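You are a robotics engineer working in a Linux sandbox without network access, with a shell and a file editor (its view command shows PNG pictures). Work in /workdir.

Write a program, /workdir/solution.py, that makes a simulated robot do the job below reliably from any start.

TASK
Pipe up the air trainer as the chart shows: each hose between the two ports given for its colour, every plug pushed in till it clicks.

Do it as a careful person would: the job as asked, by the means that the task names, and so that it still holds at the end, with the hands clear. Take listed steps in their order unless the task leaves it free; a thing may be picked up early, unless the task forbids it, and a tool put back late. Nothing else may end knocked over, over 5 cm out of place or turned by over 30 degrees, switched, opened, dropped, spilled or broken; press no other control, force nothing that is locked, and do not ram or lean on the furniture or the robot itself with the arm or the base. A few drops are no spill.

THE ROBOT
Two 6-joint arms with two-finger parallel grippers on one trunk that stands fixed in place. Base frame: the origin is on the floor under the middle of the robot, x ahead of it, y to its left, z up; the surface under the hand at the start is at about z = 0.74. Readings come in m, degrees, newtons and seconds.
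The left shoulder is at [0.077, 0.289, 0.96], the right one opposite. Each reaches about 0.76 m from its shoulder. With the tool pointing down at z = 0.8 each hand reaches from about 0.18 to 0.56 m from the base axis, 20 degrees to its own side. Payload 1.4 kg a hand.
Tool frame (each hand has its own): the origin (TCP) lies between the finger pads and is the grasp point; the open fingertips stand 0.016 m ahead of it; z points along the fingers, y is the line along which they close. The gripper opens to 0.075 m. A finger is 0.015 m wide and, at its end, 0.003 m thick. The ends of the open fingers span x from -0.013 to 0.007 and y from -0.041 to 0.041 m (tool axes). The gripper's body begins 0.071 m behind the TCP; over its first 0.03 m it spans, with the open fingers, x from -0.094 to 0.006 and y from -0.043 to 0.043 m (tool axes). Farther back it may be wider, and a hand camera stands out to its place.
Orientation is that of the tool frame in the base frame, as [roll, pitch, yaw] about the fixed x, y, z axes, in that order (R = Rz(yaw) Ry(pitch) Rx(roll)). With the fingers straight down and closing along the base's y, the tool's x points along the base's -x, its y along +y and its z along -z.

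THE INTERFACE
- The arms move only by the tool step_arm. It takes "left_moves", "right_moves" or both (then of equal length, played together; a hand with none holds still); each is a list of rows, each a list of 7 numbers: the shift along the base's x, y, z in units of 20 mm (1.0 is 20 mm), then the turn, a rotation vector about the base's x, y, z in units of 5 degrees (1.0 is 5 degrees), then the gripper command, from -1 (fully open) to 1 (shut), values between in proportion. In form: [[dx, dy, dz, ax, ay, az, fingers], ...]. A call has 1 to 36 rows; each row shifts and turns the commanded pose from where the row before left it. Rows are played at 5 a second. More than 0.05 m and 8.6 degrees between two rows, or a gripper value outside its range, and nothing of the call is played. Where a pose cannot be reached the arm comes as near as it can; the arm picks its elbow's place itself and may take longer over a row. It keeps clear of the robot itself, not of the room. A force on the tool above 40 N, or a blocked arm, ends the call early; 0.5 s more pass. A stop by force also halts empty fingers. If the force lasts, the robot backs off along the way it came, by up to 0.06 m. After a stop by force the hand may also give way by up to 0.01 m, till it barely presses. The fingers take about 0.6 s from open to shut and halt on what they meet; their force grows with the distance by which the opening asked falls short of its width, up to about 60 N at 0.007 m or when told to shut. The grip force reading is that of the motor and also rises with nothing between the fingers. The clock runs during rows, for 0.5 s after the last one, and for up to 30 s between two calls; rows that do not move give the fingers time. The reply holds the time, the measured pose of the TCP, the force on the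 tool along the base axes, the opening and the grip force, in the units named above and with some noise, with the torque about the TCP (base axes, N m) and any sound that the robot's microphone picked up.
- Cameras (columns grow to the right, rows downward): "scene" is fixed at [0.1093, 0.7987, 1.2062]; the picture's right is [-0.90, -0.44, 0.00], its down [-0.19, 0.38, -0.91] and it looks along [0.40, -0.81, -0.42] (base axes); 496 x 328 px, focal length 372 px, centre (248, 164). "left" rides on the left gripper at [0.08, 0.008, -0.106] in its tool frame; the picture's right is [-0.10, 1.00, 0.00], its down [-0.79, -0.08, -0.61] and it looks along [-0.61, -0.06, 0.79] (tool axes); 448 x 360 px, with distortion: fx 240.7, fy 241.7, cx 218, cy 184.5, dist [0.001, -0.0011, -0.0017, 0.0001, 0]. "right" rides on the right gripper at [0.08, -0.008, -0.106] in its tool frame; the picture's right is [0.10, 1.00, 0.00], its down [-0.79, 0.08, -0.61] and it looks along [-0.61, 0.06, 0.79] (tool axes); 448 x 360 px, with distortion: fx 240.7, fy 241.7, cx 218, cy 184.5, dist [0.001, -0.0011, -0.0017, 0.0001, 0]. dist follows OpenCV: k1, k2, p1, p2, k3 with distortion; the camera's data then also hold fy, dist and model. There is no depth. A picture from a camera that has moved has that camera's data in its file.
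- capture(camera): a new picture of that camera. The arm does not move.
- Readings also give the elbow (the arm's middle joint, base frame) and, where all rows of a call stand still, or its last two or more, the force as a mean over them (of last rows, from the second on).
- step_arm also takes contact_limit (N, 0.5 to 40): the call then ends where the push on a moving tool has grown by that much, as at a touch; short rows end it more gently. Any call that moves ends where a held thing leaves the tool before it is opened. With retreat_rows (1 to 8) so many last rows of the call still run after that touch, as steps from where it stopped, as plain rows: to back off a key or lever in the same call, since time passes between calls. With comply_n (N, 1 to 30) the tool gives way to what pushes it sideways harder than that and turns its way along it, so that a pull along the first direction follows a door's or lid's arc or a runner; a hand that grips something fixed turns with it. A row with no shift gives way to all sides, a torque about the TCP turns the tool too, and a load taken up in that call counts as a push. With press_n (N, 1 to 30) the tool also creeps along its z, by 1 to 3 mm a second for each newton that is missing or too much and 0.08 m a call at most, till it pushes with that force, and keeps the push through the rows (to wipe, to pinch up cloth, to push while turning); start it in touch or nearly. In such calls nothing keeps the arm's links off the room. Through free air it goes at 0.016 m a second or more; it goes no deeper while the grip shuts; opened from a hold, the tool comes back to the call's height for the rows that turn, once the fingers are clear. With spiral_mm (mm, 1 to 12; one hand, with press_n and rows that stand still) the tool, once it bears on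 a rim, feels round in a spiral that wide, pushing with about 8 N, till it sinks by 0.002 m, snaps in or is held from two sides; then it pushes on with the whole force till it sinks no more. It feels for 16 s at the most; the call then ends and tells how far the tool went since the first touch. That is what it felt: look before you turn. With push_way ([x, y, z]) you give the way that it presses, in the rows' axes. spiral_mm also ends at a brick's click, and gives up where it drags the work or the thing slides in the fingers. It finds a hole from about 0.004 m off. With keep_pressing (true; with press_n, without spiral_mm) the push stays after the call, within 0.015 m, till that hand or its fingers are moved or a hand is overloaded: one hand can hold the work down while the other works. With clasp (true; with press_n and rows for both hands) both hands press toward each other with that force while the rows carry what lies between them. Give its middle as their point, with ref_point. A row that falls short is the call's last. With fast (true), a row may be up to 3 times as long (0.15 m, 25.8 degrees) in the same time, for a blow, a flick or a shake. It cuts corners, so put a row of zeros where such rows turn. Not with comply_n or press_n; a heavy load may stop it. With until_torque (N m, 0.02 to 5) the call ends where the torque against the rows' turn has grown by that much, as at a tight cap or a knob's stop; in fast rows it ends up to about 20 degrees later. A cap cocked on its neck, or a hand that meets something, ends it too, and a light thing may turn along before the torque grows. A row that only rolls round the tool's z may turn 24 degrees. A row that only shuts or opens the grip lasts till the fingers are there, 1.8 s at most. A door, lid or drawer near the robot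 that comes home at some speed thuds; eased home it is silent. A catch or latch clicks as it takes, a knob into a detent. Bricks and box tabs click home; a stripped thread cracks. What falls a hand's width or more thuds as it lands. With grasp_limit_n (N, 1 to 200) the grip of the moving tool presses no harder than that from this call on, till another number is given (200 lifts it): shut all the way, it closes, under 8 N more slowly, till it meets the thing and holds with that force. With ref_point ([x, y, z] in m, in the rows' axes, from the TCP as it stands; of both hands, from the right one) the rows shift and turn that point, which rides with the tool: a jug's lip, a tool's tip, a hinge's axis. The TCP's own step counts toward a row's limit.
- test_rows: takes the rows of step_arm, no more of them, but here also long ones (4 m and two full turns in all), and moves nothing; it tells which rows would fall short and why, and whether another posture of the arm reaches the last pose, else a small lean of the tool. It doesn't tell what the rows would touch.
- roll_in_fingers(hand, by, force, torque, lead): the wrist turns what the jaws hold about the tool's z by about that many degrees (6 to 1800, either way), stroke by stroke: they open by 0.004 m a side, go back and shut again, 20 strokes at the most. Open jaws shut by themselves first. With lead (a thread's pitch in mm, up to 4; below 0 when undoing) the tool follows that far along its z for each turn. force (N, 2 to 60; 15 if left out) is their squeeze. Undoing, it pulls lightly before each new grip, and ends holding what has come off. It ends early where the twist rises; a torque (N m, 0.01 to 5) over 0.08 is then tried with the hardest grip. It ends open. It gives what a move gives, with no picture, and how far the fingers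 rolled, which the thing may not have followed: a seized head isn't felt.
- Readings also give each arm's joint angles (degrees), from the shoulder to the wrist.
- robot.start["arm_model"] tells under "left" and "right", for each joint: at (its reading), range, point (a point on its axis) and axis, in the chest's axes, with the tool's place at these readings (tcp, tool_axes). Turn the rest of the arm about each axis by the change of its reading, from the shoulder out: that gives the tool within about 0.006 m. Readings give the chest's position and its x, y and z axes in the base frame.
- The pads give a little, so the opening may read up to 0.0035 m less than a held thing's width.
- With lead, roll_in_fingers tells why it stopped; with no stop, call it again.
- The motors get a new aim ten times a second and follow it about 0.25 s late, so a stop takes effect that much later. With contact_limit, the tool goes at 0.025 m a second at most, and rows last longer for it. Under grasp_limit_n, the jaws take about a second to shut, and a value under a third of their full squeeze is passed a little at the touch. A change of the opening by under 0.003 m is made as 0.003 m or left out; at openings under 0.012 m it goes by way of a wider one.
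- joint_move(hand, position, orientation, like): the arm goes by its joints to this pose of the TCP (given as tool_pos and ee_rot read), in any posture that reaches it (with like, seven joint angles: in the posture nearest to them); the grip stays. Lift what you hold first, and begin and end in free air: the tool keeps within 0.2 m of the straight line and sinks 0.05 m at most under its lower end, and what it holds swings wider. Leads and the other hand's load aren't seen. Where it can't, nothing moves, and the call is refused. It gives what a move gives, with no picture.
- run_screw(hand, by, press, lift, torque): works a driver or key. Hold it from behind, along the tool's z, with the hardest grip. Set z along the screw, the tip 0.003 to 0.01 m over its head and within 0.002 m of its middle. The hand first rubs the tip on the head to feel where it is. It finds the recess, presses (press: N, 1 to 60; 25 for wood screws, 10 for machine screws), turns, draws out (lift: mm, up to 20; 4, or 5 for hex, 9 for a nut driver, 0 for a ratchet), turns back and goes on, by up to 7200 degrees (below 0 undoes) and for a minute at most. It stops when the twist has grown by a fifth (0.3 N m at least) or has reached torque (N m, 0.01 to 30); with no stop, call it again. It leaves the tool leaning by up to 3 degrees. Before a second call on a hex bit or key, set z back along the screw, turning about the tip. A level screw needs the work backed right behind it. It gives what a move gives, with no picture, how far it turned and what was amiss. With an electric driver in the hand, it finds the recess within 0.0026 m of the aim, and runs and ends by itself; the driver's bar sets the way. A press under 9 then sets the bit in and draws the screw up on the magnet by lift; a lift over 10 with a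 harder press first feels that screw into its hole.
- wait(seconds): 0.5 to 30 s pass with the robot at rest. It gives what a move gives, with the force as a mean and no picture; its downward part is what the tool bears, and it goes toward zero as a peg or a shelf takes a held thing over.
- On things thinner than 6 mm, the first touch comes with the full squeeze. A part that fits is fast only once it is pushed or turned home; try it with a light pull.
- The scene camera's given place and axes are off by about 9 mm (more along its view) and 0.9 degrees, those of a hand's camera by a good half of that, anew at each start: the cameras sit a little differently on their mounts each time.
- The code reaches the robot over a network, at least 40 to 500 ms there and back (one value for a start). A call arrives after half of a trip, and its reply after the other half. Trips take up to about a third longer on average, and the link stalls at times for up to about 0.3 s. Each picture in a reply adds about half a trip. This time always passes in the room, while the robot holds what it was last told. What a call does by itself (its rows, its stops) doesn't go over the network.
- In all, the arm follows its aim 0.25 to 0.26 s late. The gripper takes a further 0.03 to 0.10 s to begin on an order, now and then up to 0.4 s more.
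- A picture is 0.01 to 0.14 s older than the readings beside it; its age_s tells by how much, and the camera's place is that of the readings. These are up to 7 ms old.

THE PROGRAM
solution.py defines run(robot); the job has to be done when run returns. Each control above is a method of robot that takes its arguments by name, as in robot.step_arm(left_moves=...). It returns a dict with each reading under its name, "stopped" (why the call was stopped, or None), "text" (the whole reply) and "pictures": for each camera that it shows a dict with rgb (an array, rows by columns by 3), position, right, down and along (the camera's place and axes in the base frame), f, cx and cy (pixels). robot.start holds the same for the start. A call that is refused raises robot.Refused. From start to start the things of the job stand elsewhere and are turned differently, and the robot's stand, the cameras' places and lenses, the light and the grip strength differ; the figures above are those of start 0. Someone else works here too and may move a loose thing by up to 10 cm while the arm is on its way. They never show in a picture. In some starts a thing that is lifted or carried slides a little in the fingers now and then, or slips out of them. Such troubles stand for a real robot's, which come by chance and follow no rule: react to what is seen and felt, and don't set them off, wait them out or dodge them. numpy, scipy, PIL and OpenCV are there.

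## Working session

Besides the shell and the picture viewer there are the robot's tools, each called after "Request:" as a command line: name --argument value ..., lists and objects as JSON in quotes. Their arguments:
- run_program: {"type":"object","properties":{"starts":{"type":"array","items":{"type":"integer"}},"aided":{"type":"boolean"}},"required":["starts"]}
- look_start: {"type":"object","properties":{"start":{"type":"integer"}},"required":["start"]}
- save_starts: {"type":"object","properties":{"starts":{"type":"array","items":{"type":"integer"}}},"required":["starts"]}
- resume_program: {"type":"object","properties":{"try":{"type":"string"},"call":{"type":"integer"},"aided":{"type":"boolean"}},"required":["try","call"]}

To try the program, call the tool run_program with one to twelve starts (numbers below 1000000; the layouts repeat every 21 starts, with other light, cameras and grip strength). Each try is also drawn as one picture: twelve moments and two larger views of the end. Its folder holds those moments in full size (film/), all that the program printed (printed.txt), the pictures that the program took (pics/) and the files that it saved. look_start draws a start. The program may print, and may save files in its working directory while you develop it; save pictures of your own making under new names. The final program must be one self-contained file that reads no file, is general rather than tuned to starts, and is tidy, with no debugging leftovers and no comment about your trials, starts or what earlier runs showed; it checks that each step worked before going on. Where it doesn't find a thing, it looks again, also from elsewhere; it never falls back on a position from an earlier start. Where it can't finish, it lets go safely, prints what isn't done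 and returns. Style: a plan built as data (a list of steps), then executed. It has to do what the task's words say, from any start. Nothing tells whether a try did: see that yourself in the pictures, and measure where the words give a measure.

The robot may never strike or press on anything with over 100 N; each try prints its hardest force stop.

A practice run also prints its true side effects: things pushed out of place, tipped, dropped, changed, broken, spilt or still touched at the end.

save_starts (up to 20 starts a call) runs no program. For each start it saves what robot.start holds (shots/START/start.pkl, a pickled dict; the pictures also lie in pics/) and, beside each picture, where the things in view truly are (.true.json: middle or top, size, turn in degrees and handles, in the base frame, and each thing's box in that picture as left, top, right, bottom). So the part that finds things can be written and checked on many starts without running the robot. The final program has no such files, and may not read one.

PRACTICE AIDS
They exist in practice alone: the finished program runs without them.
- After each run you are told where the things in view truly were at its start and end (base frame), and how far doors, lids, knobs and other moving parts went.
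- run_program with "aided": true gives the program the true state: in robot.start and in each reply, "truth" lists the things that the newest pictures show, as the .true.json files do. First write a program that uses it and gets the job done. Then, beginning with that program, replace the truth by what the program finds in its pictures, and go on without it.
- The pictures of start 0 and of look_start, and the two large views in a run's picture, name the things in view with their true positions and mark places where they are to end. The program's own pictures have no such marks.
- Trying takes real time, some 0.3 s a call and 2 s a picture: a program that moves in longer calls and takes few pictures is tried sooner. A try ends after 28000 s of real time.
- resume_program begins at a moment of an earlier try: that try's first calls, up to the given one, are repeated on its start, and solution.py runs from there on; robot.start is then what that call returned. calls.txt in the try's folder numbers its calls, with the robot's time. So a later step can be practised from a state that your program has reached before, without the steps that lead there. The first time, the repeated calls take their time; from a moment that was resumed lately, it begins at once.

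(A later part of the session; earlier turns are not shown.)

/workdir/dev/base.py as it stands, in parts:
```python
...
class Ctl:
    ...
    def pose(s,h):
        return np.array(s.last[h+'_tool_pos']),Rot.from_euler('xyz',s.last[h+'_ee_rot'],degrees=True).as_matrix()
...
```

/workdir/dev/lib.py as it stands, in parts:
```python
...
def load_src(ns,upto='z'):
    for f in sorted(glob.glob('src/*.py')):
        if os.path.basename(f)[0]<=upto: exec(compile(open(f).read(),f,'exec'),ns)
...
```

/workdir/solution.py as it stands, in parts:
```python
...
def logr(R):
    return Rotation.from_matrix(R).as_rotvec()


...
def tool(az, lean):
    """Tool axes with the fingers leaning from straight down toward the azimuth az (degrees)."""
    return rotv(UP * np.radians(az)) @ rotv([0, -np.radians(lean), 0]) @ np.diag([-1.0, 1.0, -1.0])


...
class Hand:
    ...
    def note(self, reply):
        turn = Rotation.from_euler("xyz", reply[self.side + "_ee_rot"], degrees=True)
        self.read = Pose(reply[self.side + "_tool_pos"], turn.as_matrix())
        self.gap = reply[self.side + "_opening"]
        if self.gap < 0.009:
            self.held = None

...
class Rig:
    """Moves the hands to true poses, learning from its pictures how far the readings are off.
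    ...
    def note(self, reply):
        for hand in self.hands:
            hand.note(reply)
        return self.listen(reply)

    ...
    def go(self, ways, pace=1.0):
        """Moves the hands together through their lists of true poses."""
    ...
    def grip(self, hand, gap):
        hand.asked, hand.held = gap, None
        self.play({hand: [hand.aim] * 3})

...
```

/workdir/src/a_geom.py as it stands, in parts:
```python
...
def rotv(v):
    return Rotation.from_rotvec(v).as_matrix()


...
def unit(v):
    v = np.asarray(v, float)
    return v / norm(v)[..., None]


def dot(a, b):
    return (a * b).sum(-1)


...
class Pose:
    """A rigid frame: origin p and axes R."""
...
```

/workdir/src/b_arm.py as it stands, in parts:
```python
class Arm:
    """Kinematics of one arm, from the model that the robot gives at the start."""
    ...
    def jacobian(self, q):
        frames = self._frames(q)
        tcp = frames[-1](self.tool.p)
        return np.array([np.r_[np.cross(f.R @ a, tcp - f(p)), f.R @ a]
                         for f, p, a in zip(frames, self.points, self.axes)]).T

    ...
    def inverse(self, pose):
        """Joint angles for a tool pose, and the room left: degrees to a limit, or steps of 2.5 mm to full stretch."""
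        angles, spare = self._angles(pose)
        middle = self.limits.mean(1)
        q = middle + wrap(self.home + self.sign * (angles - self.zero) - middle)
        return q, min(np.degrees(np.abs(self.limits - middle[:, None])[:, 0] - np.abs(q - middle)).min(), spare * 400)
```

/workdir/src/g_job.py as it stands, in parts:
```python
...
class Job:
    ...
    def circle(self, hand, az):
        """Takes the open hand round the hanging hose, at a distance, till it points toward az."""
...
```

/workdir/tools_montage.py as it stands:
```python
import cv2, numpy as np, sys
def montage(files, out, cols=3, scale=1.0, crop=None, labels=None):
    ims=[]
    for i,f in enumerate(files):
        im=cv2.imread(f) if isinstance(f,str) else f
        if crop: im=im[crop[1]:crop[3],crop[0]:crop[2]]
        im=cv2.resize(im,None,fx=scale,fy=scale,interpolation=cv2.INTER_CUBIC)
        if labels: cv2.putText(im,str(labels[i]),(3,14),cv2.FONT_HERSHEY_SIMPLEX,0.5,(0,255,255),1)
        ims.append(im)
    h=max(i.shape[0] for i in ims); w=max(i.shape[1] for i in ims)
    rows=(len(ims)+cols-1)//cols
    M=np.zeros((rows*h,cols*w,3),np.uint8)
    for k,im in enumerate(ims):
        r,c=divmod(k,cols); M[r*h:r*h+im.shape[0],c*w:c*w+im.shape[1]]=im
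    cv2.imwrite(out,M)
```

```bash
cd /workdir && diff old/src_v5/f_rig.py src/f_rig.py; cat dev/debug.py; cat build.sh; ls runs | tail -30
```

```text
5a6,7
> FINGER_SLANT = unit([-0.071, 0, 0.081])  # square to the fingers' slanted edge
> PALM_CORNER = np.array([-0.094, 0, -0.071])
9a12
> TABLE_HEIGHT = 0.74  # roughly; the pictures tell it better
24c27,28
<         self.aim, self.asked = self.read, self.gap
---
>         self.aim, self.asked = self.read, self.gap  # the commanded pose and opening
>         self.astray = False  # after a stop the commanded pose is not well known till the hand has moved in free air
51c55
<         self.estimate = np.r_[0.53, 0, 0.74, 0, np.zeros(30)]
---
>         self.estimate = np.r_[0, 0, TABLE_HEIGHT, 0, np.zeros(30)]
120,123c124,127
<             moved = any(way[-1] is not way[0] for way in ways.values())
<             short = reply["stopped"] or (moved and "out of reach" in reply["text"])
<             for hand, way in ways.items():
<                 hand.aim = hand.read if short else way[-1]
---
>             short = bool(reply["stopped"]) or "out of reach" in reply["text"]
>             for hand in self.hands:
>                 way = ways.get(hand, [hand.aim])
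>                 moved, hand.aim, hand.astray = way[-1] is not way[0], way[-1], hand.astray or short
125,126c129,132
<                     line = unit(way[-1].p - way[0].p)
<                     hand.aim = way[-1] + line * dot(hand.read.p - way[-1].p, line)
---
>                     line = unit(way[-1].p - way[0].p) if moved else np.zeros(3)
>                     hand.aim += line * dot(hand.read.p - hand.aim.p, line)
>                 elif reply["stopped"] or (short and moved):
>                     hand.aim = hand.read
174a181,183
>         for hand in ways:
>             if hand.astray:
>                 hand.aim, hand.astray = hand.read, False


# ---- development wrapper
import pickle, time, traceback, functools, sys
class Spy:
    def __init__(s, robot):
        s.r, s.start, s.Refused = robot, robot.start, robot.Refused
        s.log = [('start', {}, robot.start)]; s.t = robot.start.get('t'); s.truth = robot.start.get('truth') or []; s.t0 = time.time(); s.last=robot.start
    def __getattr__(s, name):
        def call(**kw):
            try: r = getattr(s.r, name)(**kw)
            except s.Refused as e:
                say('   REFUSED', str(e)[:200]); raise
            s.log.append((name, kw, {k: v for k, v in r.items() if k != 'pictures'})); s.reply = r
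            if 't' in r: s.t = r['t']; s.last=r
            if r.get('truth'): s.truth = r['truth']
            h = [l for l in r['text'].split('\n') if 'heard' in l or 'out of reach' in l]
            if h or (r.get('stopped') and 'contact_limit' not in kw): say('   !', sys._getframe(2).f_code.co_name, [x[:150] for x in h], (r.get('stopped') or '')[:150])
            if len(s.log) > MAXCALLS: raise KeyboardInterrupt
            return r
        return call
MAXCALLS = 1300
FAILS = []; MAXFAILS = 8
SPY = None
OUT = []; VIEWS = open('views.pkl', 'wb'); TRACE = open('trace.txt', 'w'); pr = lambda p: p and (p.p, p.R); PENDING = []
def say(*a):
    OUT.append('%d %.0fs ' % (len(SPY.log) - 1, SPY.t) + ' '.join(str(x) for x in a))
def fmt(x):
    if isinstance(x, Hand): return x.side
    if isinstance(x, Grasp): return 'G(%.2f %s %s lean %d turn %d)' % (x.merit, x.hand.side, fmt(x.plug), x.lean, x.turn)
    if isinstance(x, Pose): return 'P(%.0f %.0f %.0f az%.0f el%.0f)' % (*(x.p * 1e3), azimuth(x.R[:, 2]), np.degrees(np.arccos(abs(x.R[2,2])-1e-12)))
    if isinstance(x, dict): return '{' + ' '.join(fmt(k) + ':' + fmt(v) for k, v in x.items()) + '}'
    if isinstance(x, np.ndarray) and x.ndim == 1: return str((x * 1e3).round(1).tolist())
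    if isinstance(x, np.ndarray): return 'R'
    if isinstance(x, View): return ''
    if isinstance(x, float): return '%.4g' % x
    if isinstance(x, (list, tuple)): return '[' + ' '.join(fmt(v) for v in x) + ']'
    return str(x)
COL = ['red']
def plugs():
    return ' '.join('<%s t%s>' % (' '.join('%.0f' % (c * 1e3) for c in t['centre']), t.get('tilt')) for t in SPY.truth if t['name'] == COL[0] + ' hose plug')
def holds(job):
    out=[]
    for h in job.hands:
        if h.held:
            p=job.rig.true(h)*h.held
            out.append('%s(%s t%.0f a%.0f g%.1f)'%(h.side[0].upper(),' '.join('%.0f'%c for c in p([0,0,.025])*1e3),np.degrees(np.arccos(np.clip(p.R[2,2],-1,1))),angle_of(h.held),h.gap*1e3))
    return ' '.join(out)
TOP = {step[0] for stage in PLAN for step in stage} | {'find_trainer'}
def trace(cls, name, before=False):
    f = getattr(cls, name, None)
    if f is None: return
    @functools.wraps(f)
    def g(self, *a, **k):
        if name in TOP and a and a[0] in CHART: COL[0] = a[0]
        n0 = len(SPY.log); mark = len(OUT)
        if before: say('>', name, *[fmt(x) for x in a])
        try: r = f(self, *a, **k)
        except Trouble as e:
            say('X', name, e, holds(self), plugs())
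            if name in TOP and sys._getframe(1).f_code.co_name == 'carry_out':
                FAILS.append('%s: %s' % (name, e))
                if len(FAILS) >= MAXFAILS: raise KeyboardInterrupt
            raise
        if before and len(SPY.log) == n0: del OUT[mark:]; return r
        say('<', name, '' if before else fmt([x for x in a if isinstance(x,(Hand,str))]), '=', fmt(r), holds(self), plugs())
        return r
    setattr(cls, name, g)
for n in TOP | set('take_hanging let_hang pick_up unplug'.split()): trace(Job, n, True)
for n in 'feel_in push sink tip_offset approach standby straddle seize release pull_out close_on side_grasp at_rest line_up'.split(): trace(Job, n)
_hose_at = hose_at
def hose_at(views, colour, guess):
    r = _hose_at(views, colour, guess); say('  hose', fmt(guess), fmt(r - guess)); return r
_sight = Rig.sight
def sight(self, hand, view, fit):
    c = view.camera; _sight(self, hand, view, fit); d = c.offset_to(view.camera); e = view.camera.offset_to(self.board() * fit.pose.inv())
    say('  sight', hand.side, '%.2f %d' % (fit.share, fit.count), 'ok' if view.trainer else 'REJECTED', fmt(d[:3]), np.degrees(d[3:]).round(1), 'left', fmt(e[:3]), np.degrees(e[3:]).round(1))
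Rig.sight = sight
_capture = Rig.capture
def capture(self, hand):
    flush(); v = _capture(self, hand); PENDING.append((len(SPY.log) - 1, hand.side, v, SPY.reply, hand.held, self.mount(hand), self.board(), sys._getframe(1).f_code.co_name + '<' + sys._getframe(2).f_code.co_name, COL[0])); return v
def flush():
    for i, s, v, r, h, m, b, w, c in PENDING: pickle.dump(dict(i=i, side=s, pic=r['pictures'][s], gap=v.gap, cam=pr(v.camera), truth=r.get('truth'), held=pr(h), mount=pr(m), board=pr(b), trainer=pr(v.trainer), who=w, colour=c), VIEWS)
    PENDING.clear(); VIEWS.flush()
Rig.capture = capture
_play = Rig.play
def play(self, aims, **o):
    r = _play(self, aims, **o)
    caller = sys._getframe(1).f_code.co_name
    hand = next(iter(aims))
    if caller in ('push', 'touch_down'): say('    ', caller, fmt(self.true(hand).p), 'F', SPY.last[hand.side + '_contact_force'], plugs())
    return r
Rig.play = play
_run = run
def run(robot):
    global SPY
    SPY = Spy(robot)
    try:
        _run(SPY)
    except KeyboardInterrupt:
        say('limit')
    except Exception:
        say(traceback.format_exc()); print(OUT[-1][-600:])
    finally:
        import resource; say('real %.0f' % (time.time() - SPY.t0), 'MB %.0f' % (resource.getrusage(0).ru_maxrss / 1e3))
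        TRACE.write('\n'.join(OUT) + '\n'); TRACE.close(); flush()
        pickle.dump([(n, kw, {k: v for k, v in r.items() if k != 'pictures'}) if i else (n, kw, r) for i, (n, kw, r) in enumerate(SPY.log)], open('log.pkl', 'wb'))
        print(OUT[-1])
#!/bin/bash
# build.sh [debug files...]
cat src/*.py "$@" > solution.py
python3 -m pyflakes solution.py 2>/dev/null; python3 -c "compile(open('solution.py').read(),'s','exec')"
022_start753
022_start860
022_start968
023_start0
024_start0
025_start0
026_start1075
026_start113
026_start2101
026_start220
026_start3157
026_start43
026_start434
026_start45
026_start49
026_start5259
026_start6313
026_start647
027_start108
027_start1289
027_start1758
027_start1990
027_start220
027_start2224
027_start325
027_start5259
027_start5301
027_start631
027_start6376
027_start868
```

```bash
cd /workdir && cat src/a_geom.py src/b_arm.py src/e_plug.py
```

```text
from collections import namedtuple

import cv2
import numpy as np
from scipy import ndimage
from scipy.spatial.transform import Rotation

UP = np.array([0.0, 0.0, 1.0])


# ---------------------------------------------------------------- geometry

def rotv(v):
    return Rotation.from_rotvec(v).as_matrix()


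def logr(R):
    return Rotation.from_matrix(R).as_rotvec()


def norm(v):
    return np.linalg.norm(v, axis=-1)


def unit(v):
    v = np.asarray(v, float)
    return v / norm(v)[..., None]


def dot(a, b):
    return (a * b).sum(-1)


def wrap(a):
    return (a + np.pi) % (2 * np.pi) - np.pi


def heading(deg):
    """Level unit vector at that azimuth."""
    a = np.radians(deg)
    return np.stack([np.cos(a), np.sin(a), np.zeros_like(a)], -1)


def azimuth(v):
    return np.degrees(np.arctan2(v[..., 1], v[..., 0]))


def tool(az, lean):
    """Tool axes with the fingers leaning from straight down toward the azimuth az (degrees)."""
    return rotv(UP * np.radians(az)) @ rotv([0, -np.radians(lean), 0]) @ np.diag([-1.0, 1.0, -1.0])


class Pose:
    """A rigid frame: origin p and axes R."""

    def __init__(self, p, R):
        self.p, self.R = np.asarray(p, float), np.asarray(R, float)

    def __call__(self, points):
        return np.asarray(points) @ self.R.T + self.p

    def __mul__(self, other):
        return Pose(self(other.p), self.R @ other.R)

    def __add__(self, shift):
        return Pose(self.p + shift, self.R)

    def inv(self):
        return Pose(-self.R.T @ self.p, self.R.T)

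    def nudged(self, step):
        """Shifted by step[:3] and turned by step[3:] in its own axes."""
        return self * Pose(step[:3], rotv(step[3:]))

    def offset_to(self, other):
        """The step that nudges this frame onto the other."""
        return np.r_[self.R.T @ (other.p - self.p), logr(self.R.T @ other.R)]


ORIGIN = Pose(np.zeros(3), np.eye(3))


class Arm:
    """Kinematics of one arm, from the model that the robot gives at the start."""

    def __init__(self, start, side):
        model, used = start["arm_model"][side], [0, 1, 3, 4, 5, 6]
        chest = np.array(start["chest position"])
        self.home, self.limits = (np.radians(np.array(model[k])[used]) for k in ("at", "range"))
        self.points, self.axes = np.array(model["point"])[used] + chest, unit(np.array(model["axis"])[used])
        self.tool = Pose(model["tcp"] + chest, Rotation.from_matrix(np.array(model["tool_axes"]).T).as_matrix())
        P, A = self.points, self.axes
        wrist = P[4] + A[4] * dot(P[5] - P[4], A[4])
        self.wrist, self.base = self.tool.inv()(wrist), np.r_[P[0, :2], P[1, 2]]
        flat = [complex(dot(b - a, np.cross(A[1], UP)), b[2] - a[2])
                for a, b in zip([self.base, *P[1:4]], [*P[1:4], wrist])]
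        self.shoulder, self.links = flat[0], np.abs(flat[1:])
        self.zero = self._angles(self.tool)[0]
        self.sign = np.array([np.sign(wrap(self._angles(self.forward(self.home + 0.05 * e))[0] - self.zero) @ e)
                              for e in np.eye(6)])

    def _frames(self, q):
        frames = [ORIGIN]
        for point, R in zip(self.points, rotv(self.axes * (q - self.home)[:, None])):
            frames.append(frames[-1] * Pose(point - R @ point, R))
        return frames

    def forward(self, q):
        return self._frames(q)[-1] * self.tool

    def jacobian(self, q):
        frames = self._frames(q)
        tcp = frames[-1](self.tool.p)
        return np.array([np.r_[np.cross(f.R @ a, tcp - f(p)), f.R @ a]
                         for f, p, a in zip(frames, self.points, self.axes)]).T

    def _angles(self, pose):
        wrist = pose(self.wrist) - self.base
        out = heading(azimuth(wrist))
        z = pose.R[:, 2]
        yaw, pitch = np.arcsin(np.clip(dot(z, np.cross(UP, out)), -1, 1)), np.arctan2(z[2], dot(z, out))
        a, b, c = self.links
        v = dot(wrist, out) + 1j * wrist[2] - self.shoulder - c * np.exp(1j * pitch)
        upper = np.angle(v) + np.arccos(np.clip((a * a + abs(v) ** 2 - b * b) / (2 * a * abs(v)), -1, 1))
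        fore = np.angle(v - a * np.exp(1j * upper))
        across = out * np.sin(pitch) - UP * np.cos(pitch)
        roll = np.arctan2(dot(np.cross(across, pose.R[:, 0]), z), dot(across, pose.R[:, 0]))
        return np.array([np.radians(azimuth(wrist)), upper, fore - upper, pitch - fore, yaw, roll]), a + b - abs(v)

    def inverse(self, pose):
        """Joint angles for a tool pose, and the room left: degrees to a limit, or steps of 2.5 mm to full stretch."""
        angles, spare = self._angles(pose)
        middle = self.limits.mean(1)
        q = middle + wrap(self.home + self.sign * (angles - self.zero) - middle)
        return q, min(np.degrees(np.abs(self.limits - middle[:, None])[:, 0] - np.abs(q - middle)).min(), spare * 400)


# ---------------------------------------------------------------- the plugs

# A plug's own frame: the origin is at its tip, z runs toward the hose; lying down, x points up.
STEM, SLEEVE_FROM, SLEEVE_TO, PLUG_LENGTH, PLUG_RADIUS = 0.015, 0.022, 0.042, 0.050, 0.007
PLUG = Shape([(disc(0, 0, 7), 15, 22, [0], False), (disc(0, 0, 6.8), 22, 42, [100], True),
              (disc(0, 0, 3), 42, 50, [100], False)], [0])
MIDDLE = UP * (SLEEVE_FROM + SLEEVE_TO) / 2
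HUES = {"red": (3, 105), "yellow": (50, 125), "green": (134, 72), "blue": (-142, 95), "teal": (165, 95)}


def tint(rgb, colour):
    """How much of that colour each pixel has: about 1 on a plug's sleeve, 0 on anything else."""
    hue, strength = HUES[colour]
    chroma = rgb @ np.float32([[0.816, -0.408, -0.408], [0, 0.707, -0.707], [0, 0, 0]]).T @ rotv(UP * np.radians(hue))
    return np.float32(np.clip((chroma[..., 0] - 2 * np.maximum(np.abs(chroma[..., 1]) - 5, 0)) / strength, 0, 1.5))


def plug_at(middle, axis, facing=UP):
    """The frame of a plug with its sleeve's middle here, its hose leaving along the axis and x nearest to facing."""
    y = unit(np.cross(axis, facing) + [0, 1e-9, 0])
    return Pose(middle - axis * MIDDLE[2], np.c_[np.cross(y, axis), y, axis])


def in_fingers(angle, ahead, along):
    """The pose of a held plug in the tool frame.

    Its axis makes that angle with the fingers and passes so far ahead of the TCP, so far along from its tip.
    """
    R = tool(0, angle).T
    return Pose(R @ [ahead, 0, -along], R)


def angle_of(held):
    return np.degrees(np.arctan2(-held.R[0, 2], -held.R[2, 2]))


def squeezed(held):
    """Where a plug between the fingers comes to lie when they shut."""
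    R = tool(0, angle_of(held)).T
    return Pose(held(MIDDLE) * [1, 0, 1] - R @ MIDDLE, R)


def upright(held, tip, az):
    """The tool pose, pointing toward az, that holds the plug upright with its tip here."""
    return Pose(tip, rotv(UP * np.radians(az))) * held.inv()


def fit_plug(views, colour, guess, share):
    """The plug's pose near the guess, if that share of its outline shows."""
    spread = [0.008, 0.008, 0.008, 0.3, 0.3, 0.001] if len(views) > 1 else [0.0002, 0.01, 0.01, 0.3, 0.005, 0.001]
    sights = [(view, cv2.GaussianBlur(tint(view.rgb, colour), (0, 0), 0.6) * 150, view.camera) for view in views]
    fit = PLUG.refine(sights, guess, spread, (5, 4, 3, 2.5, 2.5))
    return fit.pose if fit.share > share and fit.count > 16 * len(views) else None


def coloured(view, colour):
    """A function that tells for a grid of points how surely that colour shows there."""
    mask, camera = np.clip(2 * tint(view.rgb, colour) - 0.4, 0, 1), view.camera.inv()

    def at(points):
        local = camera(points.reshape(len(points), -1, 3))
        return (sample(mask, view.pixels(local)) * (norm(local) < 0.6)).reshape(points.shape[:-1])
    return at


def lattice(*span):
    return np.stack(np.meshgrid(*(np.arange(-s, s + 1e-6, 0.002) for s in span), indexing="ij"), -1)


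def find_plugs(views, colour, grid, axes, facing=UP, share=0.5):
    """The plugs of that colour that all views agree on, with sleeves on the grid; clearest first.

    For a single view the grid is a plane, square to facing, in which the plugs are taken to lie.
    """
    masks = [coloured(view, colour) for view in views]
    blobs = ndimage.gaussian_filter(np.min([mask(grid) for mask in masks], 0), 1.75)
    # (along, across, weight): coloured sleeve and hose, nothing coloured beside them or on the metal end
    marks = np.array([(s, w, 1 / 9) for s in (-7, 0, 7) for w in (-4, 0, 4)] + [(s, 0, 1 / 8) for s in (13, 17)]
                     + [(s, w, -1 / 8) for s in (-7, 0, 7) for w in (-11, 11)] + [(16, w, -1 / 8) for w in (-7, 7)]
                     + [(s, w, -1 / 8) for s in (-14, -18) for w in (-3, 0, 3)])
    shifts = np.arange(-0.008, 0.009, 0.002)[:, None, None] * axes
    guesses = []
    for middle in grid[(blobs == ndimage.maximum_filter(blobs, 7)) & (blobs > 0.55)][:200]:
        score = 0
        for view, mask in zip(views, masks):
            across = unit(np.cross(axes, middle - view.camera.p))
            pattern = (marks[:, :1] * axes[:, None] + marks[:, 1:2] * across[:, None]) / 1000
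            score = score + mask(middle + shifts[:, :, None] + pattern) @ marks[:, 2] / len(views)
        best = np.exp(25 * (score - score.max()))
        axis = unit(best.sum(0) @ axes)
        guesses.append((score.max(), plug_at(middle + np.tensordot(best, shifts) / best.sum(), axis, facing)))
    found = []
    for score, guess in sorted(guesses, key=lambda pair: -pair[0])[:6]:
        plug = fit_plug(views, colour, guess, share) if score > 0.55 else None
        if plug and all(norm(plug(MIDDLE) - other(MIDDLE)) > 0.01 for other in found):
            found.append(plug)
    return found


def hose_at(views, colour, guess):
    """Where the hose passes through the level of the guess."""
    grid = guess + lattice(0.05, 0.05, 0)
    seen = np.min([coloured(view, colour)(grid) for view in views], 0)
    seen = ndimage.gaussian_filter(seen, 1) + 0.1 - 1.5 * norm(grid - guess)
    return grid.reshape(-1, 3)[seen.argmax()]


def lying_plugs(view, colour, height):
    """The plugs whose axes lie level at that height."""
    grid = np.r_[view.camera.p[:2], height] + lattice(0.4, 0.4, 0)
    return find_plugs([view], colour, grid, heading(np.arange(0, 360, 6.0)), share=0.65)


def plugs_near(views, colour, centre, span):
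    """The plugs that hang or lie in any way near the centre, from two or more views."""
    rise = np.linspace(-0.5, 1, 500)
    axes = heading(np.arange(len(rise)) * 137.508) * np.sqrt(1 - rise ** 2)[:, None] + np.outer(rise, UP)
    return find_plugs(views, colour, centre + lattice(*span), axes)


def plug_again(view, colour, plug):
    """A known plug as it shows in a picture taken along its x, or None."""
    found = find_plugs([view], colour, plug(MIDDLE + lattice(0, 0.02, 0.02)), plug.R[:, 2][None], plug.R[:, 0])
    return next(iter(found), None)


def sleeve_start(view, plug, colour):
    """How far along its axis a plug lies from this pose in the camera's frame; None if no such plug shows."""
    side = unit(plug.inv().p * [1, 1, 0])
    along = np.arange(-0.014, 0.014, 0.00025)
    points = (side * PLUG_RADIUS + np.outer(along + SLEEVE_FROM, UP)
              + np.array([-0.002, 0, 0.002])[:, None, None] * np.cross(UP, side))
    profile = sample(tint(view.rgb, colour), view.pixels(plug(points))).mean(0)
    profile = np.minimum(profile, np.percentile(profile, 85))
    rise = np.convolve(np.pad(profile, 12, "edge"), np.r_[np.ones(12), 0, -np.ones(12)] / 12, "valid")
    return along[rise.argmax()] if rise.max() > 0.15 else None


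def fingertip(view, near):
    """Pixel of the dark fingertip near this one, if it stands against a plain, light ground."""
    x, y = np.round(near).astype(int) - 22
    patch = cv2.resize(view.rgb[y:y + 45, x:x + 45].max(2), None, fx=4, fy=4, interpolation=cv2.INTER_CUBIC)
    dark, light = np.percentile(patch[-20:], 8), np.median(patch[:80])
    labels = cv2.connectedComponents(np.uint8(patch < (dark + light) / 2))[1]
    finger = labels == np.bincount(labels[-1], minlength=2)[1:].argmax() + 1
    rows, columns = np.nonzero(finger)
    if light < dark + 40 or not len(rows) or not 8 < rows.min() < 150:
        return None
    top = rows.min()
    if not (10 < finger[top + 10].sum() < 45 and finger[top + 28].sum() < 75):
        return None
    return (np.array([columns[rows < top + 12].mean(), top]) + 0.5) / 4 - 0.5 + [x, y]
```

```bash
cd /workdir && cat dev/t_res.py dev/lib.py; cat dev/t_aim.py; python3 dev/sum.py 027 | head -60
```

```text
exec(open('/workdir/dev/lib.py').read()); load_src(globals())
def rd(r,s): return Pose(r[s+'_tool_pos'],Rotation.from_euler('xyz',r[s+'_ee_rot'],degrees=True).as_matrix())
run=sorted(glob.glob('runs/'+sys.argv[1]+'*'))[-1]; log=pickle.load(open(run+'/log.pkl','rb'))
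a,b=map(int,sys.argv[2].split('-'))
aim={s:rd(log[0][2],s) for s in('left','right')}
for i,(n,kw,r) in enumerate(log):
    if n!='step_arm': continue
    for s in aim:
        m=np.array(kw.get(s+'_moves',[]))
        if not len(m): continue
        a0=aim[s]
        for row in m: aim[s]=Pose(aim[s].p+row[:3]*.02,rotv(np.radians(row[3:6]*5))@aim[s].R)
        if "row's line" in r['text']:
            line=unit(aim[s].p-a0.p); aim[s]=aim[s]+line*dot(rd(r,s).p-aim[s].p,line)
        R=rd(r,s)
        if a<=i<=b: print(i,s[0],len(m),(R.p*1e3).round(0),'res',((R.p-aim[s].p)*1e3).round(1),np.degrees(logr(R.R@aim[s].R.T)).round(1),'F',r[s+'_contact_force'],(r['stopped'] or '')[:30])
import sys,glob,pickle,json,time,os
os.chdir('/workdir'); sys.path.insert(0,'/workdir')
from tools_montage import montage
def load_src(ns,upto='z'):
    for f in sorted(glob.glob('src/*.py')):
        if os.path.basename(f)[0]<=upto: exec(compile(open(f).read(),f,'exec'),ns)
def log_pics(path):
    """(name, hand, picture, last reading, truth)"""
    L=pickle.load(open(path,'rb')); last=L[0][2]; out=[]
    for i,(n,kw,r) in enumerate(L):
        if 'left_tool_pos' in r: last=r
        for h,p in r.get('pictures',{}).items():
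            if h!='scene': out.append((path.split('/')[1]+'_%d%s'%(i,h[0]),h,p,last,r.get('truth')))
    return out
def unpickle(path):
    f=open(path,'rb')
    while True:
        try: d=pickle.load(f)
        except EOFError: return
        yield from (d if isinstance(d,list) else [d])
def get_views(run):
    out={}
    for d in unpickle(run+'/views.pkl'):
        v=View(d['pic'],d['gap']); v.camera=Pose(*d['cam']); v.truth=d['truth']; v.raw=d['pic']['rgb']; out[d['i']]=v
        for k in ('held','mount','board','trainer'): setattr(v,k,d.get(k) and Pose(*d[k]))
        v.who=d.get('who'); v.colour=d.get('colour'); v.side=d['side']; v.i=d['i']
    return out
def draw_plug(v,plugs,zoom=4,half=40,at=None):
    im=cv2.resize(np.ascontiguousarray(v.raw[...,::-1]),None,fx=zoom,fy=zoom,interpolation=cv2.INTER_CUBIC)
    for p in plugs:
        loc=v.camera.inv()*p
        for q in list(PLUG.outline(v,loc)[1])+list(v.pixels(loc([[0,0,0],[0,0,0.05]]))):
            cv2.circle(im,tuple(int(round((c+.5)*zoom-.5)) for c in q),1,(255,255,255),-1)
    if half is None: return im
    c=v.pixels(v.camera.inv()(plugs[0](MIDDLE) if at is None else at)); x,y=(np.clip(c,half,v.size-half)*zoom).astype(int)
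    return im[y-half*zoom:y+half*zoom,x-half*zoom:x+half*zoom]
exec(open('/workdir/dev/lib.py').read()); load_src(globals())
def rd(r,s): return Pose(r[s+'_tool_pos'],Rotation.from_euler('xyz',r[s+'_ee_rot'],degrees=True).as_matrix())
run=sorted(glob.glob('runs/'+sys.argv[1]+'*'))[-1]; log=pickle.load(open(run+'/log.pkl','rb'))
aim={s:rd(log[0][2],s) for s in('left','right')}; arm={s:Arm(log[0][2],s) for s in aim}
S=sys.argv[2]; acc=[]
def flush():
    if acc: print('     n',len(acc),'mean',np.mean(acc,0).round(1),'sd',np.std(acc,0).round(1)); acc.clear()
for i,(n,kw,r) in enumerate(log):
    if n!='step_arm': continue
    moved={}
    for s in aim:
        m=np.array(kw.get(s+'_moves',[]))
        if not len(m): continue
        a0=aim[s]
        for row in m: aim[s]=Pose(aim[s].p+row[:3]*.02,rotv(np.radians(row[3:6]*5))@aim[s].R)
        moved[s]=norm(aim[s].p-a0.p)
        short=r['stopped'] or (moved[s]>0 and 'out of reach' in r['text'])
        if "row's line" in r['text']:
            line=unit(aim[s].p-a0.p); aim[s]=aim[s]+line*dot(rd(r,s).p-aim[s].p,line)
        elif short: aim[s]=rd(r,s)
    R=rd(r,S); res=np.r_[(R.p-aim[S].p)*1e3,np.degrees(logr(R.R@aim[S].R.T))]
    if r['stopped'] or 'out of reach' in r['text']:
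        flush(); print(i,list(moved),res.round(1),(r['stopped'] or 'oor')[:200])
    elif moved.get(S,0)>0.06 and len(kw[S+'_moves'])>5 and R.p[2]>0.85: acc.append(res)
flush()
== 027_start108
871 1356s limit

 18 pick_up red: L t6a66 R t17a54 |76 pl...T[-0.1,0.7,-2.8].p.p...T-8.7 |101 prp*p |115 pl....T[-0.8,-1.3,-3.6].p.p.p.p.F-0.0......F[7.3,5.5,-4.8].p......T[-1.0,-1.3,-3.3].p.p.F-0.1...T[-0.8,-1.3,-3.9].p.p.p.F-6.0.p.
   X 223 plug_in the red plug did not go into button OUT
   
 223 unplug red:.p.p.p.p.p.p.p.p.p. !263:at 40 N p. !265:heard: pop p
   X 266 fetch the plug does not come out of main valve PILOT
    |266 pl
   X 266 plug_in the red plug is not held ready
    |266 pl
   X 266 plug_in the red plug is not held ready
    |266 pl
   X 266 plug_in the red plug is not held ready
    |266 pl
   X 266 plug_in the red plug is not held ready
   
 270 pick_up blue: R t4a58 L t17a62 |338 pl.....T[-0.2,-1.7,-4.1].p.p.p...T-8.7 |372 prppppppp*p |406 pl.....T[0.9,-0.2,-2.9].p.p.p.p. !438:at 42 N p...T-8.5 |446 prp*p
 461 pick_up yellow: L t6a55 R t15a54 |518 pl....T[-0.9,-2.6,-3.2].p.p.p.p.p...T-8.5 |556 prppppppp*p |588 pl.....T[-0.2,0.5,-3.7].p.p...T-8.1 |620 prp*p
 632 pick_up green: R t5a54 L t15a54 |697 pl....T[0.6,-0.0,-4.3].p...T-8.9 |722 prp*p |736 pl.....T[0.8,-0.3,-3.4].p.p.p.F-2.6.p...T[0.9,-0.4,-3.2].p.p.F0.8...F[-13.4,5.4,-7.9].p......T[2.3,-1.0,-0.0].p.p.F0.7.
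   X 832 plug_in the green plug did not go into supply B
   
 832 unplug green:.p.p.p.p.p.p.p.p. !867:at 40 N p. !869:at 40 N p. !871:at 40 N p
   X 871 fetch the plug does not come out of button IN
    [871 1356s real 4542 MB 160]
== 027_start220
1300 1803s limit

 18 pick_up red:
   X 20 fetch the red plug does not lie as expected
   
 20 pick_up red: L t5a54 R t17a54 |80 pl..T[-2.6,3.2,-3.1].p.p.p...T-10.2 |107 prp*p |119 pl...T[-1.8,-1.6,-4.4].p.p.p.p.F-32.0.p.p...T[-2.0,-1.8,-4.2].p.p.p.F-0.8.....T[-2.2,-1.9,-3.1].p.p.F-0.3...T[-2.3,-2.0,-3.8].p.p.p.F-0.4.
   X 224 plug_in the red plug did not go into button OUT
   
 224 unplug red:.p.p.p.p.p.p. !252:heard: pop p. R t33a54 L t38a54 |312 pl.....T[-0.9,1.3,-2.6].p...T-8.6 |336 prp*p |347 pl...T[-3.0,-2.6,-3.4].p.p.F-5.7.p.....F[-5.1,8.1,-6.7].p....T[-3.1,-2.8,-4.2].p.p.F-6.4.p...T[-3.2,-2.7,-4.1].p.p.p.p.F0.4.
   X 450 plug_in the red plug did not go into button OUT
   
 450 unplug red:.p.p.p.p.p.p. !477:heard: pop p. R t50a54 L t41a54 |541 pl..T[-1.7,2.4,-3.1].p...T-8.2 |560 prp*p |571 pl..T[-2.2,-2.0,-3.0].p.p.p.p.p.p.F-9.7.p......T[4.8,5.8,-3.4].p.p.p.p.F-8.9.p.p.....T[-2.2,-2.0,-4.1].p.p.p.p.p...T-9.4 |681 prppp*p
 699 pick_up blue: R t4a58 L t17a66 |775 pl......T[-0.6,-1.4,-4.0].p...T-9.1 |804 prp*p |818 pl.......T[2.7,-1.7,-3.1].p.p.p.p.p...T-8.1 |862 prp*p
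 873 pick_up yellow: L t6a67 R t23a54 |951 pl........T[-0.3,-0.7,-4.5].p.p.p.p.p...T-9.1 |995 prppppppp*p |1027 pl...T[0.5,-0.0,-3.1].p.p...T-7.8 |1053 prp*p
 1067 pick_up green: R t7a66 L t20a54 |1135 pl...T[-0.9,-0.7,-3.7].p.p.p.p.F-3.6.p.....T[2.4,0.2,-3.2].p.p.F-1.3...F[-6.6,-5.6,-4.8].p.....T[3.0,0.8,-5.9].p.p.p.p.F-6.3.p.
   X 1243 plug_in the green plug did not go into button IN
    R t37a54 |1263 pl...T[-3.1,-2.6,-3.6].p.p.p...T-8.9 |1293 pr [1300 1803s real 6894 MB 172]
== 027_start325

 18 pick_up red:
   X 20 fetch the red plug does not lie as expected
   
 20 pick_up red: L t6a54 R t17a54 |77 pl.........F[5.1,-3.2,-0.0].....T[2.8,-2.5,-3.2].p.p.p...T-9.3 |133 prp*p |146 pl....T[-0.4,-0.7,-3.9].p.p.p.p.F-31.6.p.p...T[-0.4,-0.8,-3.8].p.p.p.p.F0.3...F[-13.4,-11.5,-9.5].p...T[-0.5,-0.9,-3.1].p.p.p.p.F-34.9.p.p.
   X 262 plug_in the red plug did not go into button OUT
   
 262 unplug red:.p.p.p.p.p.p.p.p.p. !299:at 40 N p. !301:at 40 N p
   X 301 fetch the plug does not come out of main valve PILOT
    |301 pr !302:at 40 N 
   X 302 press_home an arm was stopped on its way
    |302 pr !303:at 40 N 
   X 303 press_home an arm was stopped on its way
    |303 pr !304:at 40 N 
   X 304 press_home an arm was stopped on its way
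    !305:heard: pop Exception ignored on flushing sys.stdout:
BrokenPipeError: [Errno 32] Broken pipe
```

```bash
cd /workdir && cat > dev/t_cmd.py <<'EOF'
exec(open('/workdir/dev/lib.py').read()); load_src(globals())
def rd(r,s): return Pose(r[s+'_tool_pos'],Rotation.from_euler('xyz',r[s+'_ee_rot'],degrees=True).as_matrix())
np.set_printoptions(linewidth=200,suppress=True,precision=2)
rows=[]
for run in sorted(glob.glob('runs/02[267]_*')):
    try: log=pickle.load(open(run+'/log.pkl','rb'))
    except Exception: continue
    aim={s:rd(log[0][2],s) for s in('left','right')}; arm={s:Arm(log[0][2],s) for s in aim}
    touched={s:0 for s in aim}
    for i,(n,kw,r) in enumerate(log):
        if n!='step_arm': continue
        if (r['stopped'] and "row's line" not in r['text']) or 'out of reach' in r['text']: break
        for s in aim:
            m=np.array(kw.get(s+'_moves',[]))
            if not len(m): continue
            a0=aim[s]
            for row in m: aim[s]=Pose(aim[s].p+row[:3]*.02,rotv(np.radians(row[3:6]*5))@aim[s].R)
            if "row's line" in r['text']:
                line=unit(aim[s].p-a0.p); aim[s]=aim[s]+line*dot(rd(r,s).p-aim[s].p,line); touched[s]+=1; continue
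            R=rd(r,s); q=arm[s].inverse(R)[0]; qc=arm[s].inverse(aim[s])[0]
            W=np.r_[r[s+'_contact_force'],r[s+'_wrist_torque']]
            rows.append((run,s,i,touched[s],q,qc-q,arm[s].jacobian(q).T@W,arm[s].jacobian(q),W,R.p))
pickle.dump(rows,open('tmp/cmd.pkl','wb'))
D=np.array([r[5] for r in rows]); T=np.array([r[6] for r in rows]); print(len(rows))
for j in range(6):
    A=np.c_[T[:,j],np.ones(len(T))]; c=np.linalg.lstsq(A,D[:,j],rcond=None)[0]
    print(j,'K',-1/c[0],'off deg',np.degrees(c[1]).round(2),'sd before',np.degrees(D[:,j].std()).round(3),'after',np.degrees((D[:,j]-A@c).std()).round(3))
EOF
python3 dev/t_cmd.py; grep -n "row's line" -m2 -B2 -A6 runs/027_start108/printed.txt | head -5; python3 - <<'EOF'
import pickle
log=pickle.load(open('/workdir/runs/027_start108/log.pkl','rb'))
seen=set()
for i,(n,kw,r) in enumerate(log):
    if r.get('stopped') and r['stopped'][:20] not in seen:
        seen.add(r['stopped'][:20]); print(i,r['text'][:1500]); print('---')
EOF
```

```text
9800
0 K 602.9943142887464 off deg -0.06 sd before 0.324 after 0.318
1 K 429.8708767266876 off deg -0.04 sd before 0.707 after 0.579
2 K 667.4500726825489 off deg -0.14 sd before 1.026 after 1.004
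3 K 51.01478620311871 off deg 0.76 sd before 3.255 after 2.918
4 K 61.030163000475035 off deg -0.07 sd before 0.928 after 0.888
5 K 28.268539121851695 off deg 0.13 sd before 0.658 after 0.607
26 t: 43.5
left_tool_pos: [0.4133, 0.3086, 0.9394]
left_ee_rot: [-178.5, -3.2, -179.7]
left_contact_force: [-0.2, -0.3, -0.5]
left_wrist_torque: [0.01, 0.03, 0.02]
left_opening: 0.0048
left_grip_force: 0.0
left_joint angles: [-1.9, 31.8, 0.0, 73.7, 77.8, 88.6, -1.6]
left_elbow: [0.2191, 0.3049, 1.1841]
right_tool_pos: [0.4246, -0.3404, 0.7603]
right_ee_rot: [-176.0, -13.7, -175.7]
right_contact_force: [3.6, 0.2, 2.4]
right_wrist_torque: [0.15, -0.08, -0.14]
right_opening: 0.0299
right_grip_force: 0.1
right_joint angles: [-2.9, 57.0, 0.0, 75.4, 60.7, 95.7, -7.1]
right_elbow: [0.301, -0.3119, 1.1039]
right joints allow a turn about the tool's z of: [130.0, -110.0]
chest position: [0.0001, -0.0, 0.9599]
chest axes: [[1.0, 0.0, 0.0], [0.0, 1.0, 0.0], [0.0, 0.0, 1.0]]
stopped in row 6 (right hand): the force on the tool changed by as much as was asked; the commanded pose now lies on the row's line, as far along as the tool got
---
263 t: 417.6
left_tool_pos: [0.5826, -0.0239, 0.821]
left_ee_rot: [-178.0, 39.5, 139.5]
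left_contact_force: [6.0, -4.1, -6.6]
left_wrist_torque: [0.05, 0.02, -0.02]
left_opening: 0.0133
left_grip_force: 49.8
left_joint angles: [30.0, 61.4, 0.0, 54.1, 25.8, 81.4, -8.2]
left_elbow: [0.2779, 0.1739, 1.086]
right_tool_pos: [0.2947, -0.3552, 1.0025]
right_ee_rot: [-173.9, 18.2, 167.9]
right_contact_force: [0.8, 0.1, 0.9]
right_wrist_torque: [-0.01, 0.0, -0.02]
right_opening: 0.0202
right_grip_force: 0.1
right_joint angles: [-8.9, -13.6, 0.0, 111.2, 64.5, 97.1, 3.1]
right_elbow: [0.0189, -0.294, 1.217]
left joints allow a turn about the tool's z of: [110.0, -130.0]
chest position: [0.0002, -0.0001, 0.9599]
chest axes: [[1.0, 0.0, -0.0001], [0.0, 1.0, 0.0], [0.0001, 0.0, 1.0]]
stops so far: 1, the hardest at 40 N
stopped in row 14 (left hand): the force on the tool passed its limit at 40 N (the readings are from after the stop); the commanded pose is now the measured one
---
276 t: 445.0
left_tool_pos: [0.477, 0.3171, 0.7558]
left_ee_rot: [-177.8, -3.2, 157.8]
left_contact_force: [-4.8, -0.2, 1.4]
left_wrist_torque: [0.07, -0.07, -0.02]
left_opening: 0.0304
left_grip_force: 0.0
left_joint angles: [-0.3, 58.2, 0.0, 70.3, 55.3, 89.2, -22.5]
left_elbow: [0.3039, 0.301, 1.0991]
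right_tool_pos: [0.2947, -0.3552, 1.0025]
right_ee_rot: [-173.9, 18.2, 167.9]
right_contact_force: [0.8, 0.5, -0.2]
right_wrist_torque: [-0.02, 0.05, -0.02]
right_opening: 0.0202
right_grip_force: 0.2
right_joint angles: [-8.9, -13.6, 0.0, 111.2, 64.6, 97.1, 3.1]
right_elbow: [0.0189, -0.294, 1.217]
left joints allow a turn about the tool's z of: [90.0, -140.0]
chest position: [0.0001, -0.0, 0.9599]
chest axes: [[1.0, 0.0, 0.0], [0.0, 1.0, 0.0], [0.0, 0.0, 1.0]]
stops so far: 1, the hardest at 40 N
stopped in row 6 (left hand): the force on the tool changed by as much as was asked; the commanded pose now lies on the row's line, as far along as the tool got
---
438 t: 702.8
left_tool_pos: [0.5772, 0.1272, 0.815]
left_ee_rot: [178.4, 66.4, 138.9]
left_contact_force: [6.9, -5.7, -1.4]
left_wrist_torque: [0.14, 0.55, -0.02]
left_opening: 0.0131
left_grip_force: 50.0
left_joint angles: [12.0, 43.0, 0.0, 112.7, -39.5, 65.1, -12.4]
left_elbow: [0.2559, 0.258, 1.1528]
right_tool_pos: [0.2993, -0.3528, 1.0061]
right_ee_rot: [-175.9, 18.7, 170.2]
right_contact_force: [-0.2, 0.5, -0.7]
right_wrist_torque: [0.04, -0.03, 0.01]
right_opening: 0.02
right_grip_force: 0.1
right_joint angles: [-9.6, -13.4, 0.0, 110.2, 64.5, 94.1, 0.2]
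right_elbow: [0.02, -0.2931, 1.2168]
left joints allow a turn about the tool's z of: [100.0, -130.0]
chest position: [0.0004, -0.0001, 0.9599]
chest axes: [[1.0, 0.0, -0.0004], [0.0, 1.0, 0.0002], [0.0004, -0.0002, 1.0]]
stops so far: 2, the hardest at 42 N
stopped in row 9 (left hand): the force on the tool passed its limit at 42 N (the readings are from after the stop); the commanded pose is now the measured one
---
469 t: 747.8
left_tool_pos: [0.3026, 0.3513, 0.9977]
left_ee_rot: [-178.7, 16.0, -168.3]
left_contact_force: [1.3, 1.0, -0.6]
left_wrist_torque: [-0.02, -0.01, 0.01]
left_opening: 0.02
left_grip_force: 0.1
left_joint angles: [-12.8, -10.3, 0.0, 109.3, 65.0, 88.4, -1.0]
left_elbow: [0.033, 0.2941, 1.2199]
right_tool_pos: [0.5213, -0.4307, 0.7551]
right_ee_rot: [-179.2, 4.1, -140.8]
right_contact_force: [-1.2, 0.1, 2.6]
right_wrist_torque: [-0.07, -0.13, -0.03]
right_opening: 0.0299
right_grip_force: 0.1
right_joint angles: [-12.6, 62.7, 0.0, 60.2, 54.0, 87.3, -51.7]
right_elbow: [0.3081, -0.3559, 1.0811]
right joints allow a turn about the tool's z of: [170.0, -60.0]
chest position: [0.0, 0.0001, 0.9599]
chest axes: [[1.0, 0.0, 0.0001], [0.0, 1.0, -0.0001], [-0.0001, 0.0001, 1.0]]
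stops so far: 2, the hardest at 42 N
stopped in row 2 (right hand): the force on the tool changed by as much as was asked; the commanded pose now lies on the row's line, as far along as the tool got
---
638 t: 1012.7
left_tool_pos: [0.5063, 0.2194, 0.7556]
left_ee_rot: [-177.8, 7.2, 141.2]
left_contact_force: [-8.7, 1.2, 1.6]
left_wrist_torque: [0.01, -0.02, -0.01]
left_opening: 0.0299
left_grip_force: 0.0
left_joint angles: [10.9, 56.7, 0.0, 71.8, 46.1, 84.7, -27.8]
left_elbow: [0.2959, 0.255, 1.1049]
right_tool_pos: [0.297, -0.3542, 1.0039]
right_ee_rot: [-174.3, 17.0, 168.8]
right_contact_force: [0.4, 0.2, -0.1]
right_wrist_torque: [-0.02, 0.02, 0.06]
right_opening: 0.0205
right_grip_force: 0.1
right_joint angles: [-8.9, -12.0, 0.0, 109.5, 65.8, 96.4, 2.2]
right_elbow: [0.0249, -0.295, 1.218]
left joints allow a turn about the tool's z of: [90.0, -150.0]
chest position: [0.0001, -0.0, 0.9599]
chest axes: [[1.0, 0.0, 0.0], [0.0, 1.0, 0.0], [0.0, 0.0, 1.0]]
stops so far: 2, the hardest at 42 N
stopped in row 5 (left hand): the force on the tool changed by as much as was asked; the commanded pose now lies on the row's line, as far along as the tool got
---
867 t: 1350.8
left_tool_pos: [0.3043, 0.3585, 1.0015]
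left_ee_rot: [179.0, 16.5, -167.8]
left_contact_force: [1.1, -1.0, 0.1]
left_wrist_torque: [0.01, 0.03, 0.03]
left_opening: 0.0202
left_grip_force: 0.0
left_joint angles: [-12.8, -10.0, 0.0, 108.2, 65.3, 90.8, -0.6]
left_elbow: [0.0349, 0.2939, 1.2199]
right_tool_pos: [0.4783, 0.0372, 0.8311]
right_ee_rot: [-175.0, 18.9, -138.3]
right_contact_force: [1.9, 1.8, -6.1]
right_wrist_torque: [-0.24, -0.08, 0.02]
right_opening: 0.0138
right_grip_force: 50.8
right_joint angles: [40.4, 60.2, 0.0, 47.9, 52.9, 94.6, -1.3]
right_elbow: [0.2501, -0.139, 1.091]
right joints allow a turn about the tool's z of: [120.0, -120.0]
chest position: [0.0002, -0.0, 0.9599]
chest axes: [[1.0, 0.0, -0.0002], [0.0, 1.0, 0.0], [0.0002, 0.0, 1.0]]
stops so far: 3, the hardest at 42 N
stopped in row 7 (right hand): the force on the tool passed its limit at 40 N (the readings are from after the stop); the commanded pose is now the measured one
---
```

```bash
cd /workdir && cat > dev/t_cmd2.py <<'EOF'
import pickle,numpy as np,cv2
rows=pickle.load(open('/workdir/tmp/cmd.pkl','rb'))
D=np.degrees(np.array([r[5] for r in rows])); T=np.array([r[6] for r in rows])
ims=[]
for j in range(6):
    im=np.full((400,400,3),255,np.uint8)
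    sx=np.percentile(abs(T[:,j]),99.5); sy=np.percentile(abs(D[:,j]),99.5)
    cv2.line(im,(200,0),(200,400),(200,200,200)); cv2.line(im,(0,200),(400,200),(200,200,200))
    for r,t,d in zip(rows,T[:,j],D[:,j]):
        cv2.circle(im,(int(200+190*t/sx),int(200-190*d/sy)),1,(0,0,255) if r[3] else (0,0,0),-1)
    cv2.putText(im,'j%d x%.2f Nm y%.1f deg'%(j,sx,sy),(5,15),0,.5,(0,0,0))
    ims.append(im)
cv2.imwrite('/workdir/tmp/m1.png',np.vstack([np.hstack(ims[:3]),np.hstack(ims[3:])]))
EOF
python3 dev/t_cmd2.py
```

```text
(no output)
```

View /workdir/tmp/m1.png

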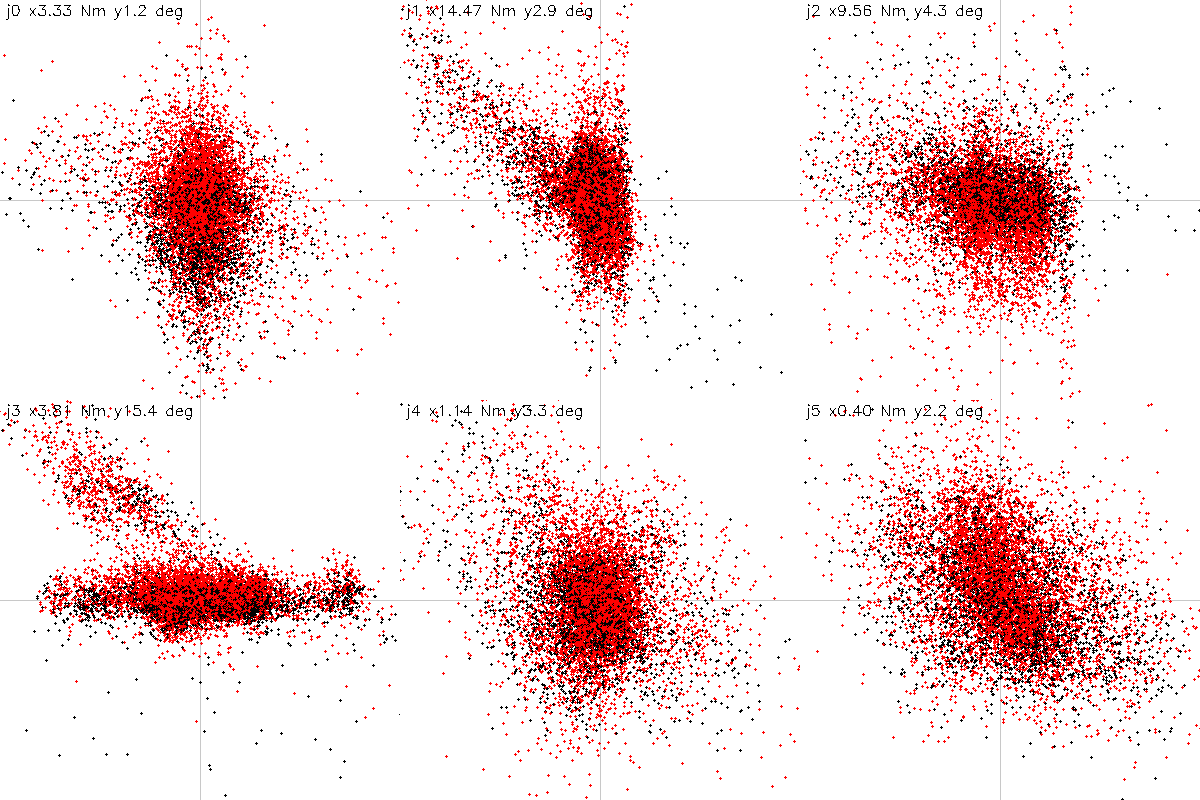

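```bash
cd /workdir && cp -r src old/src_v6 && cat > dev/x_joint.py <<'EOF'

def run(robot):
    rig = Rig(robot); L, R = rig.hands
    def res(h): return 'res %s %s' % (((h.read.p - h.aim.p) * 1e3).round(1), np.degrees(logr(h.read.R @ h.aim.R.T)).round(1))
    def jm(h, pose):
        r = robot.joint_move(hand=h.side, position=pose.p.tolist(), orientation=Rotation.from_matrix(pose.R).as_euler('xyz', degrees=True).tolist())
        rig.note(r); h.aim = pose; print('jm', r['t'], res(h), [l for l in r['text'].split('\n') if not l.startswith(('left', 'right', 'chest', 't:'))])
    A = Pose([0.4, 0.25, 1.1], tool(-20, 80)); B = Pose([0.42, 0.2, 0.92], tool(-30, 55))
    def cycle(tag):
        for P in (A, B, A, B):
            rig.go({L: [P]}, 0.7); print(tag, res(L), '|', res(R))
    cycle('before')
    jm(L, L.aim)
    cycle('same')
    jm(L, Pose([0.32, 0.33, 1.0], tool(10, 20)))
    cycle('far')
    true_aim = L.aim
    L.aim = L.aim + np.array([0.01, -0.01, 0.015])
    cycle('offset')
    jm(L, L.aim)
    cycle('mended')
    rig.grip(L, 0.02)
    jm(L, A)
    print(L.gap)
    cycle('high')
EOF
cat src/[a-f]_*.py dev/x_joint.py > solution.py
```

```text
(no output)
```

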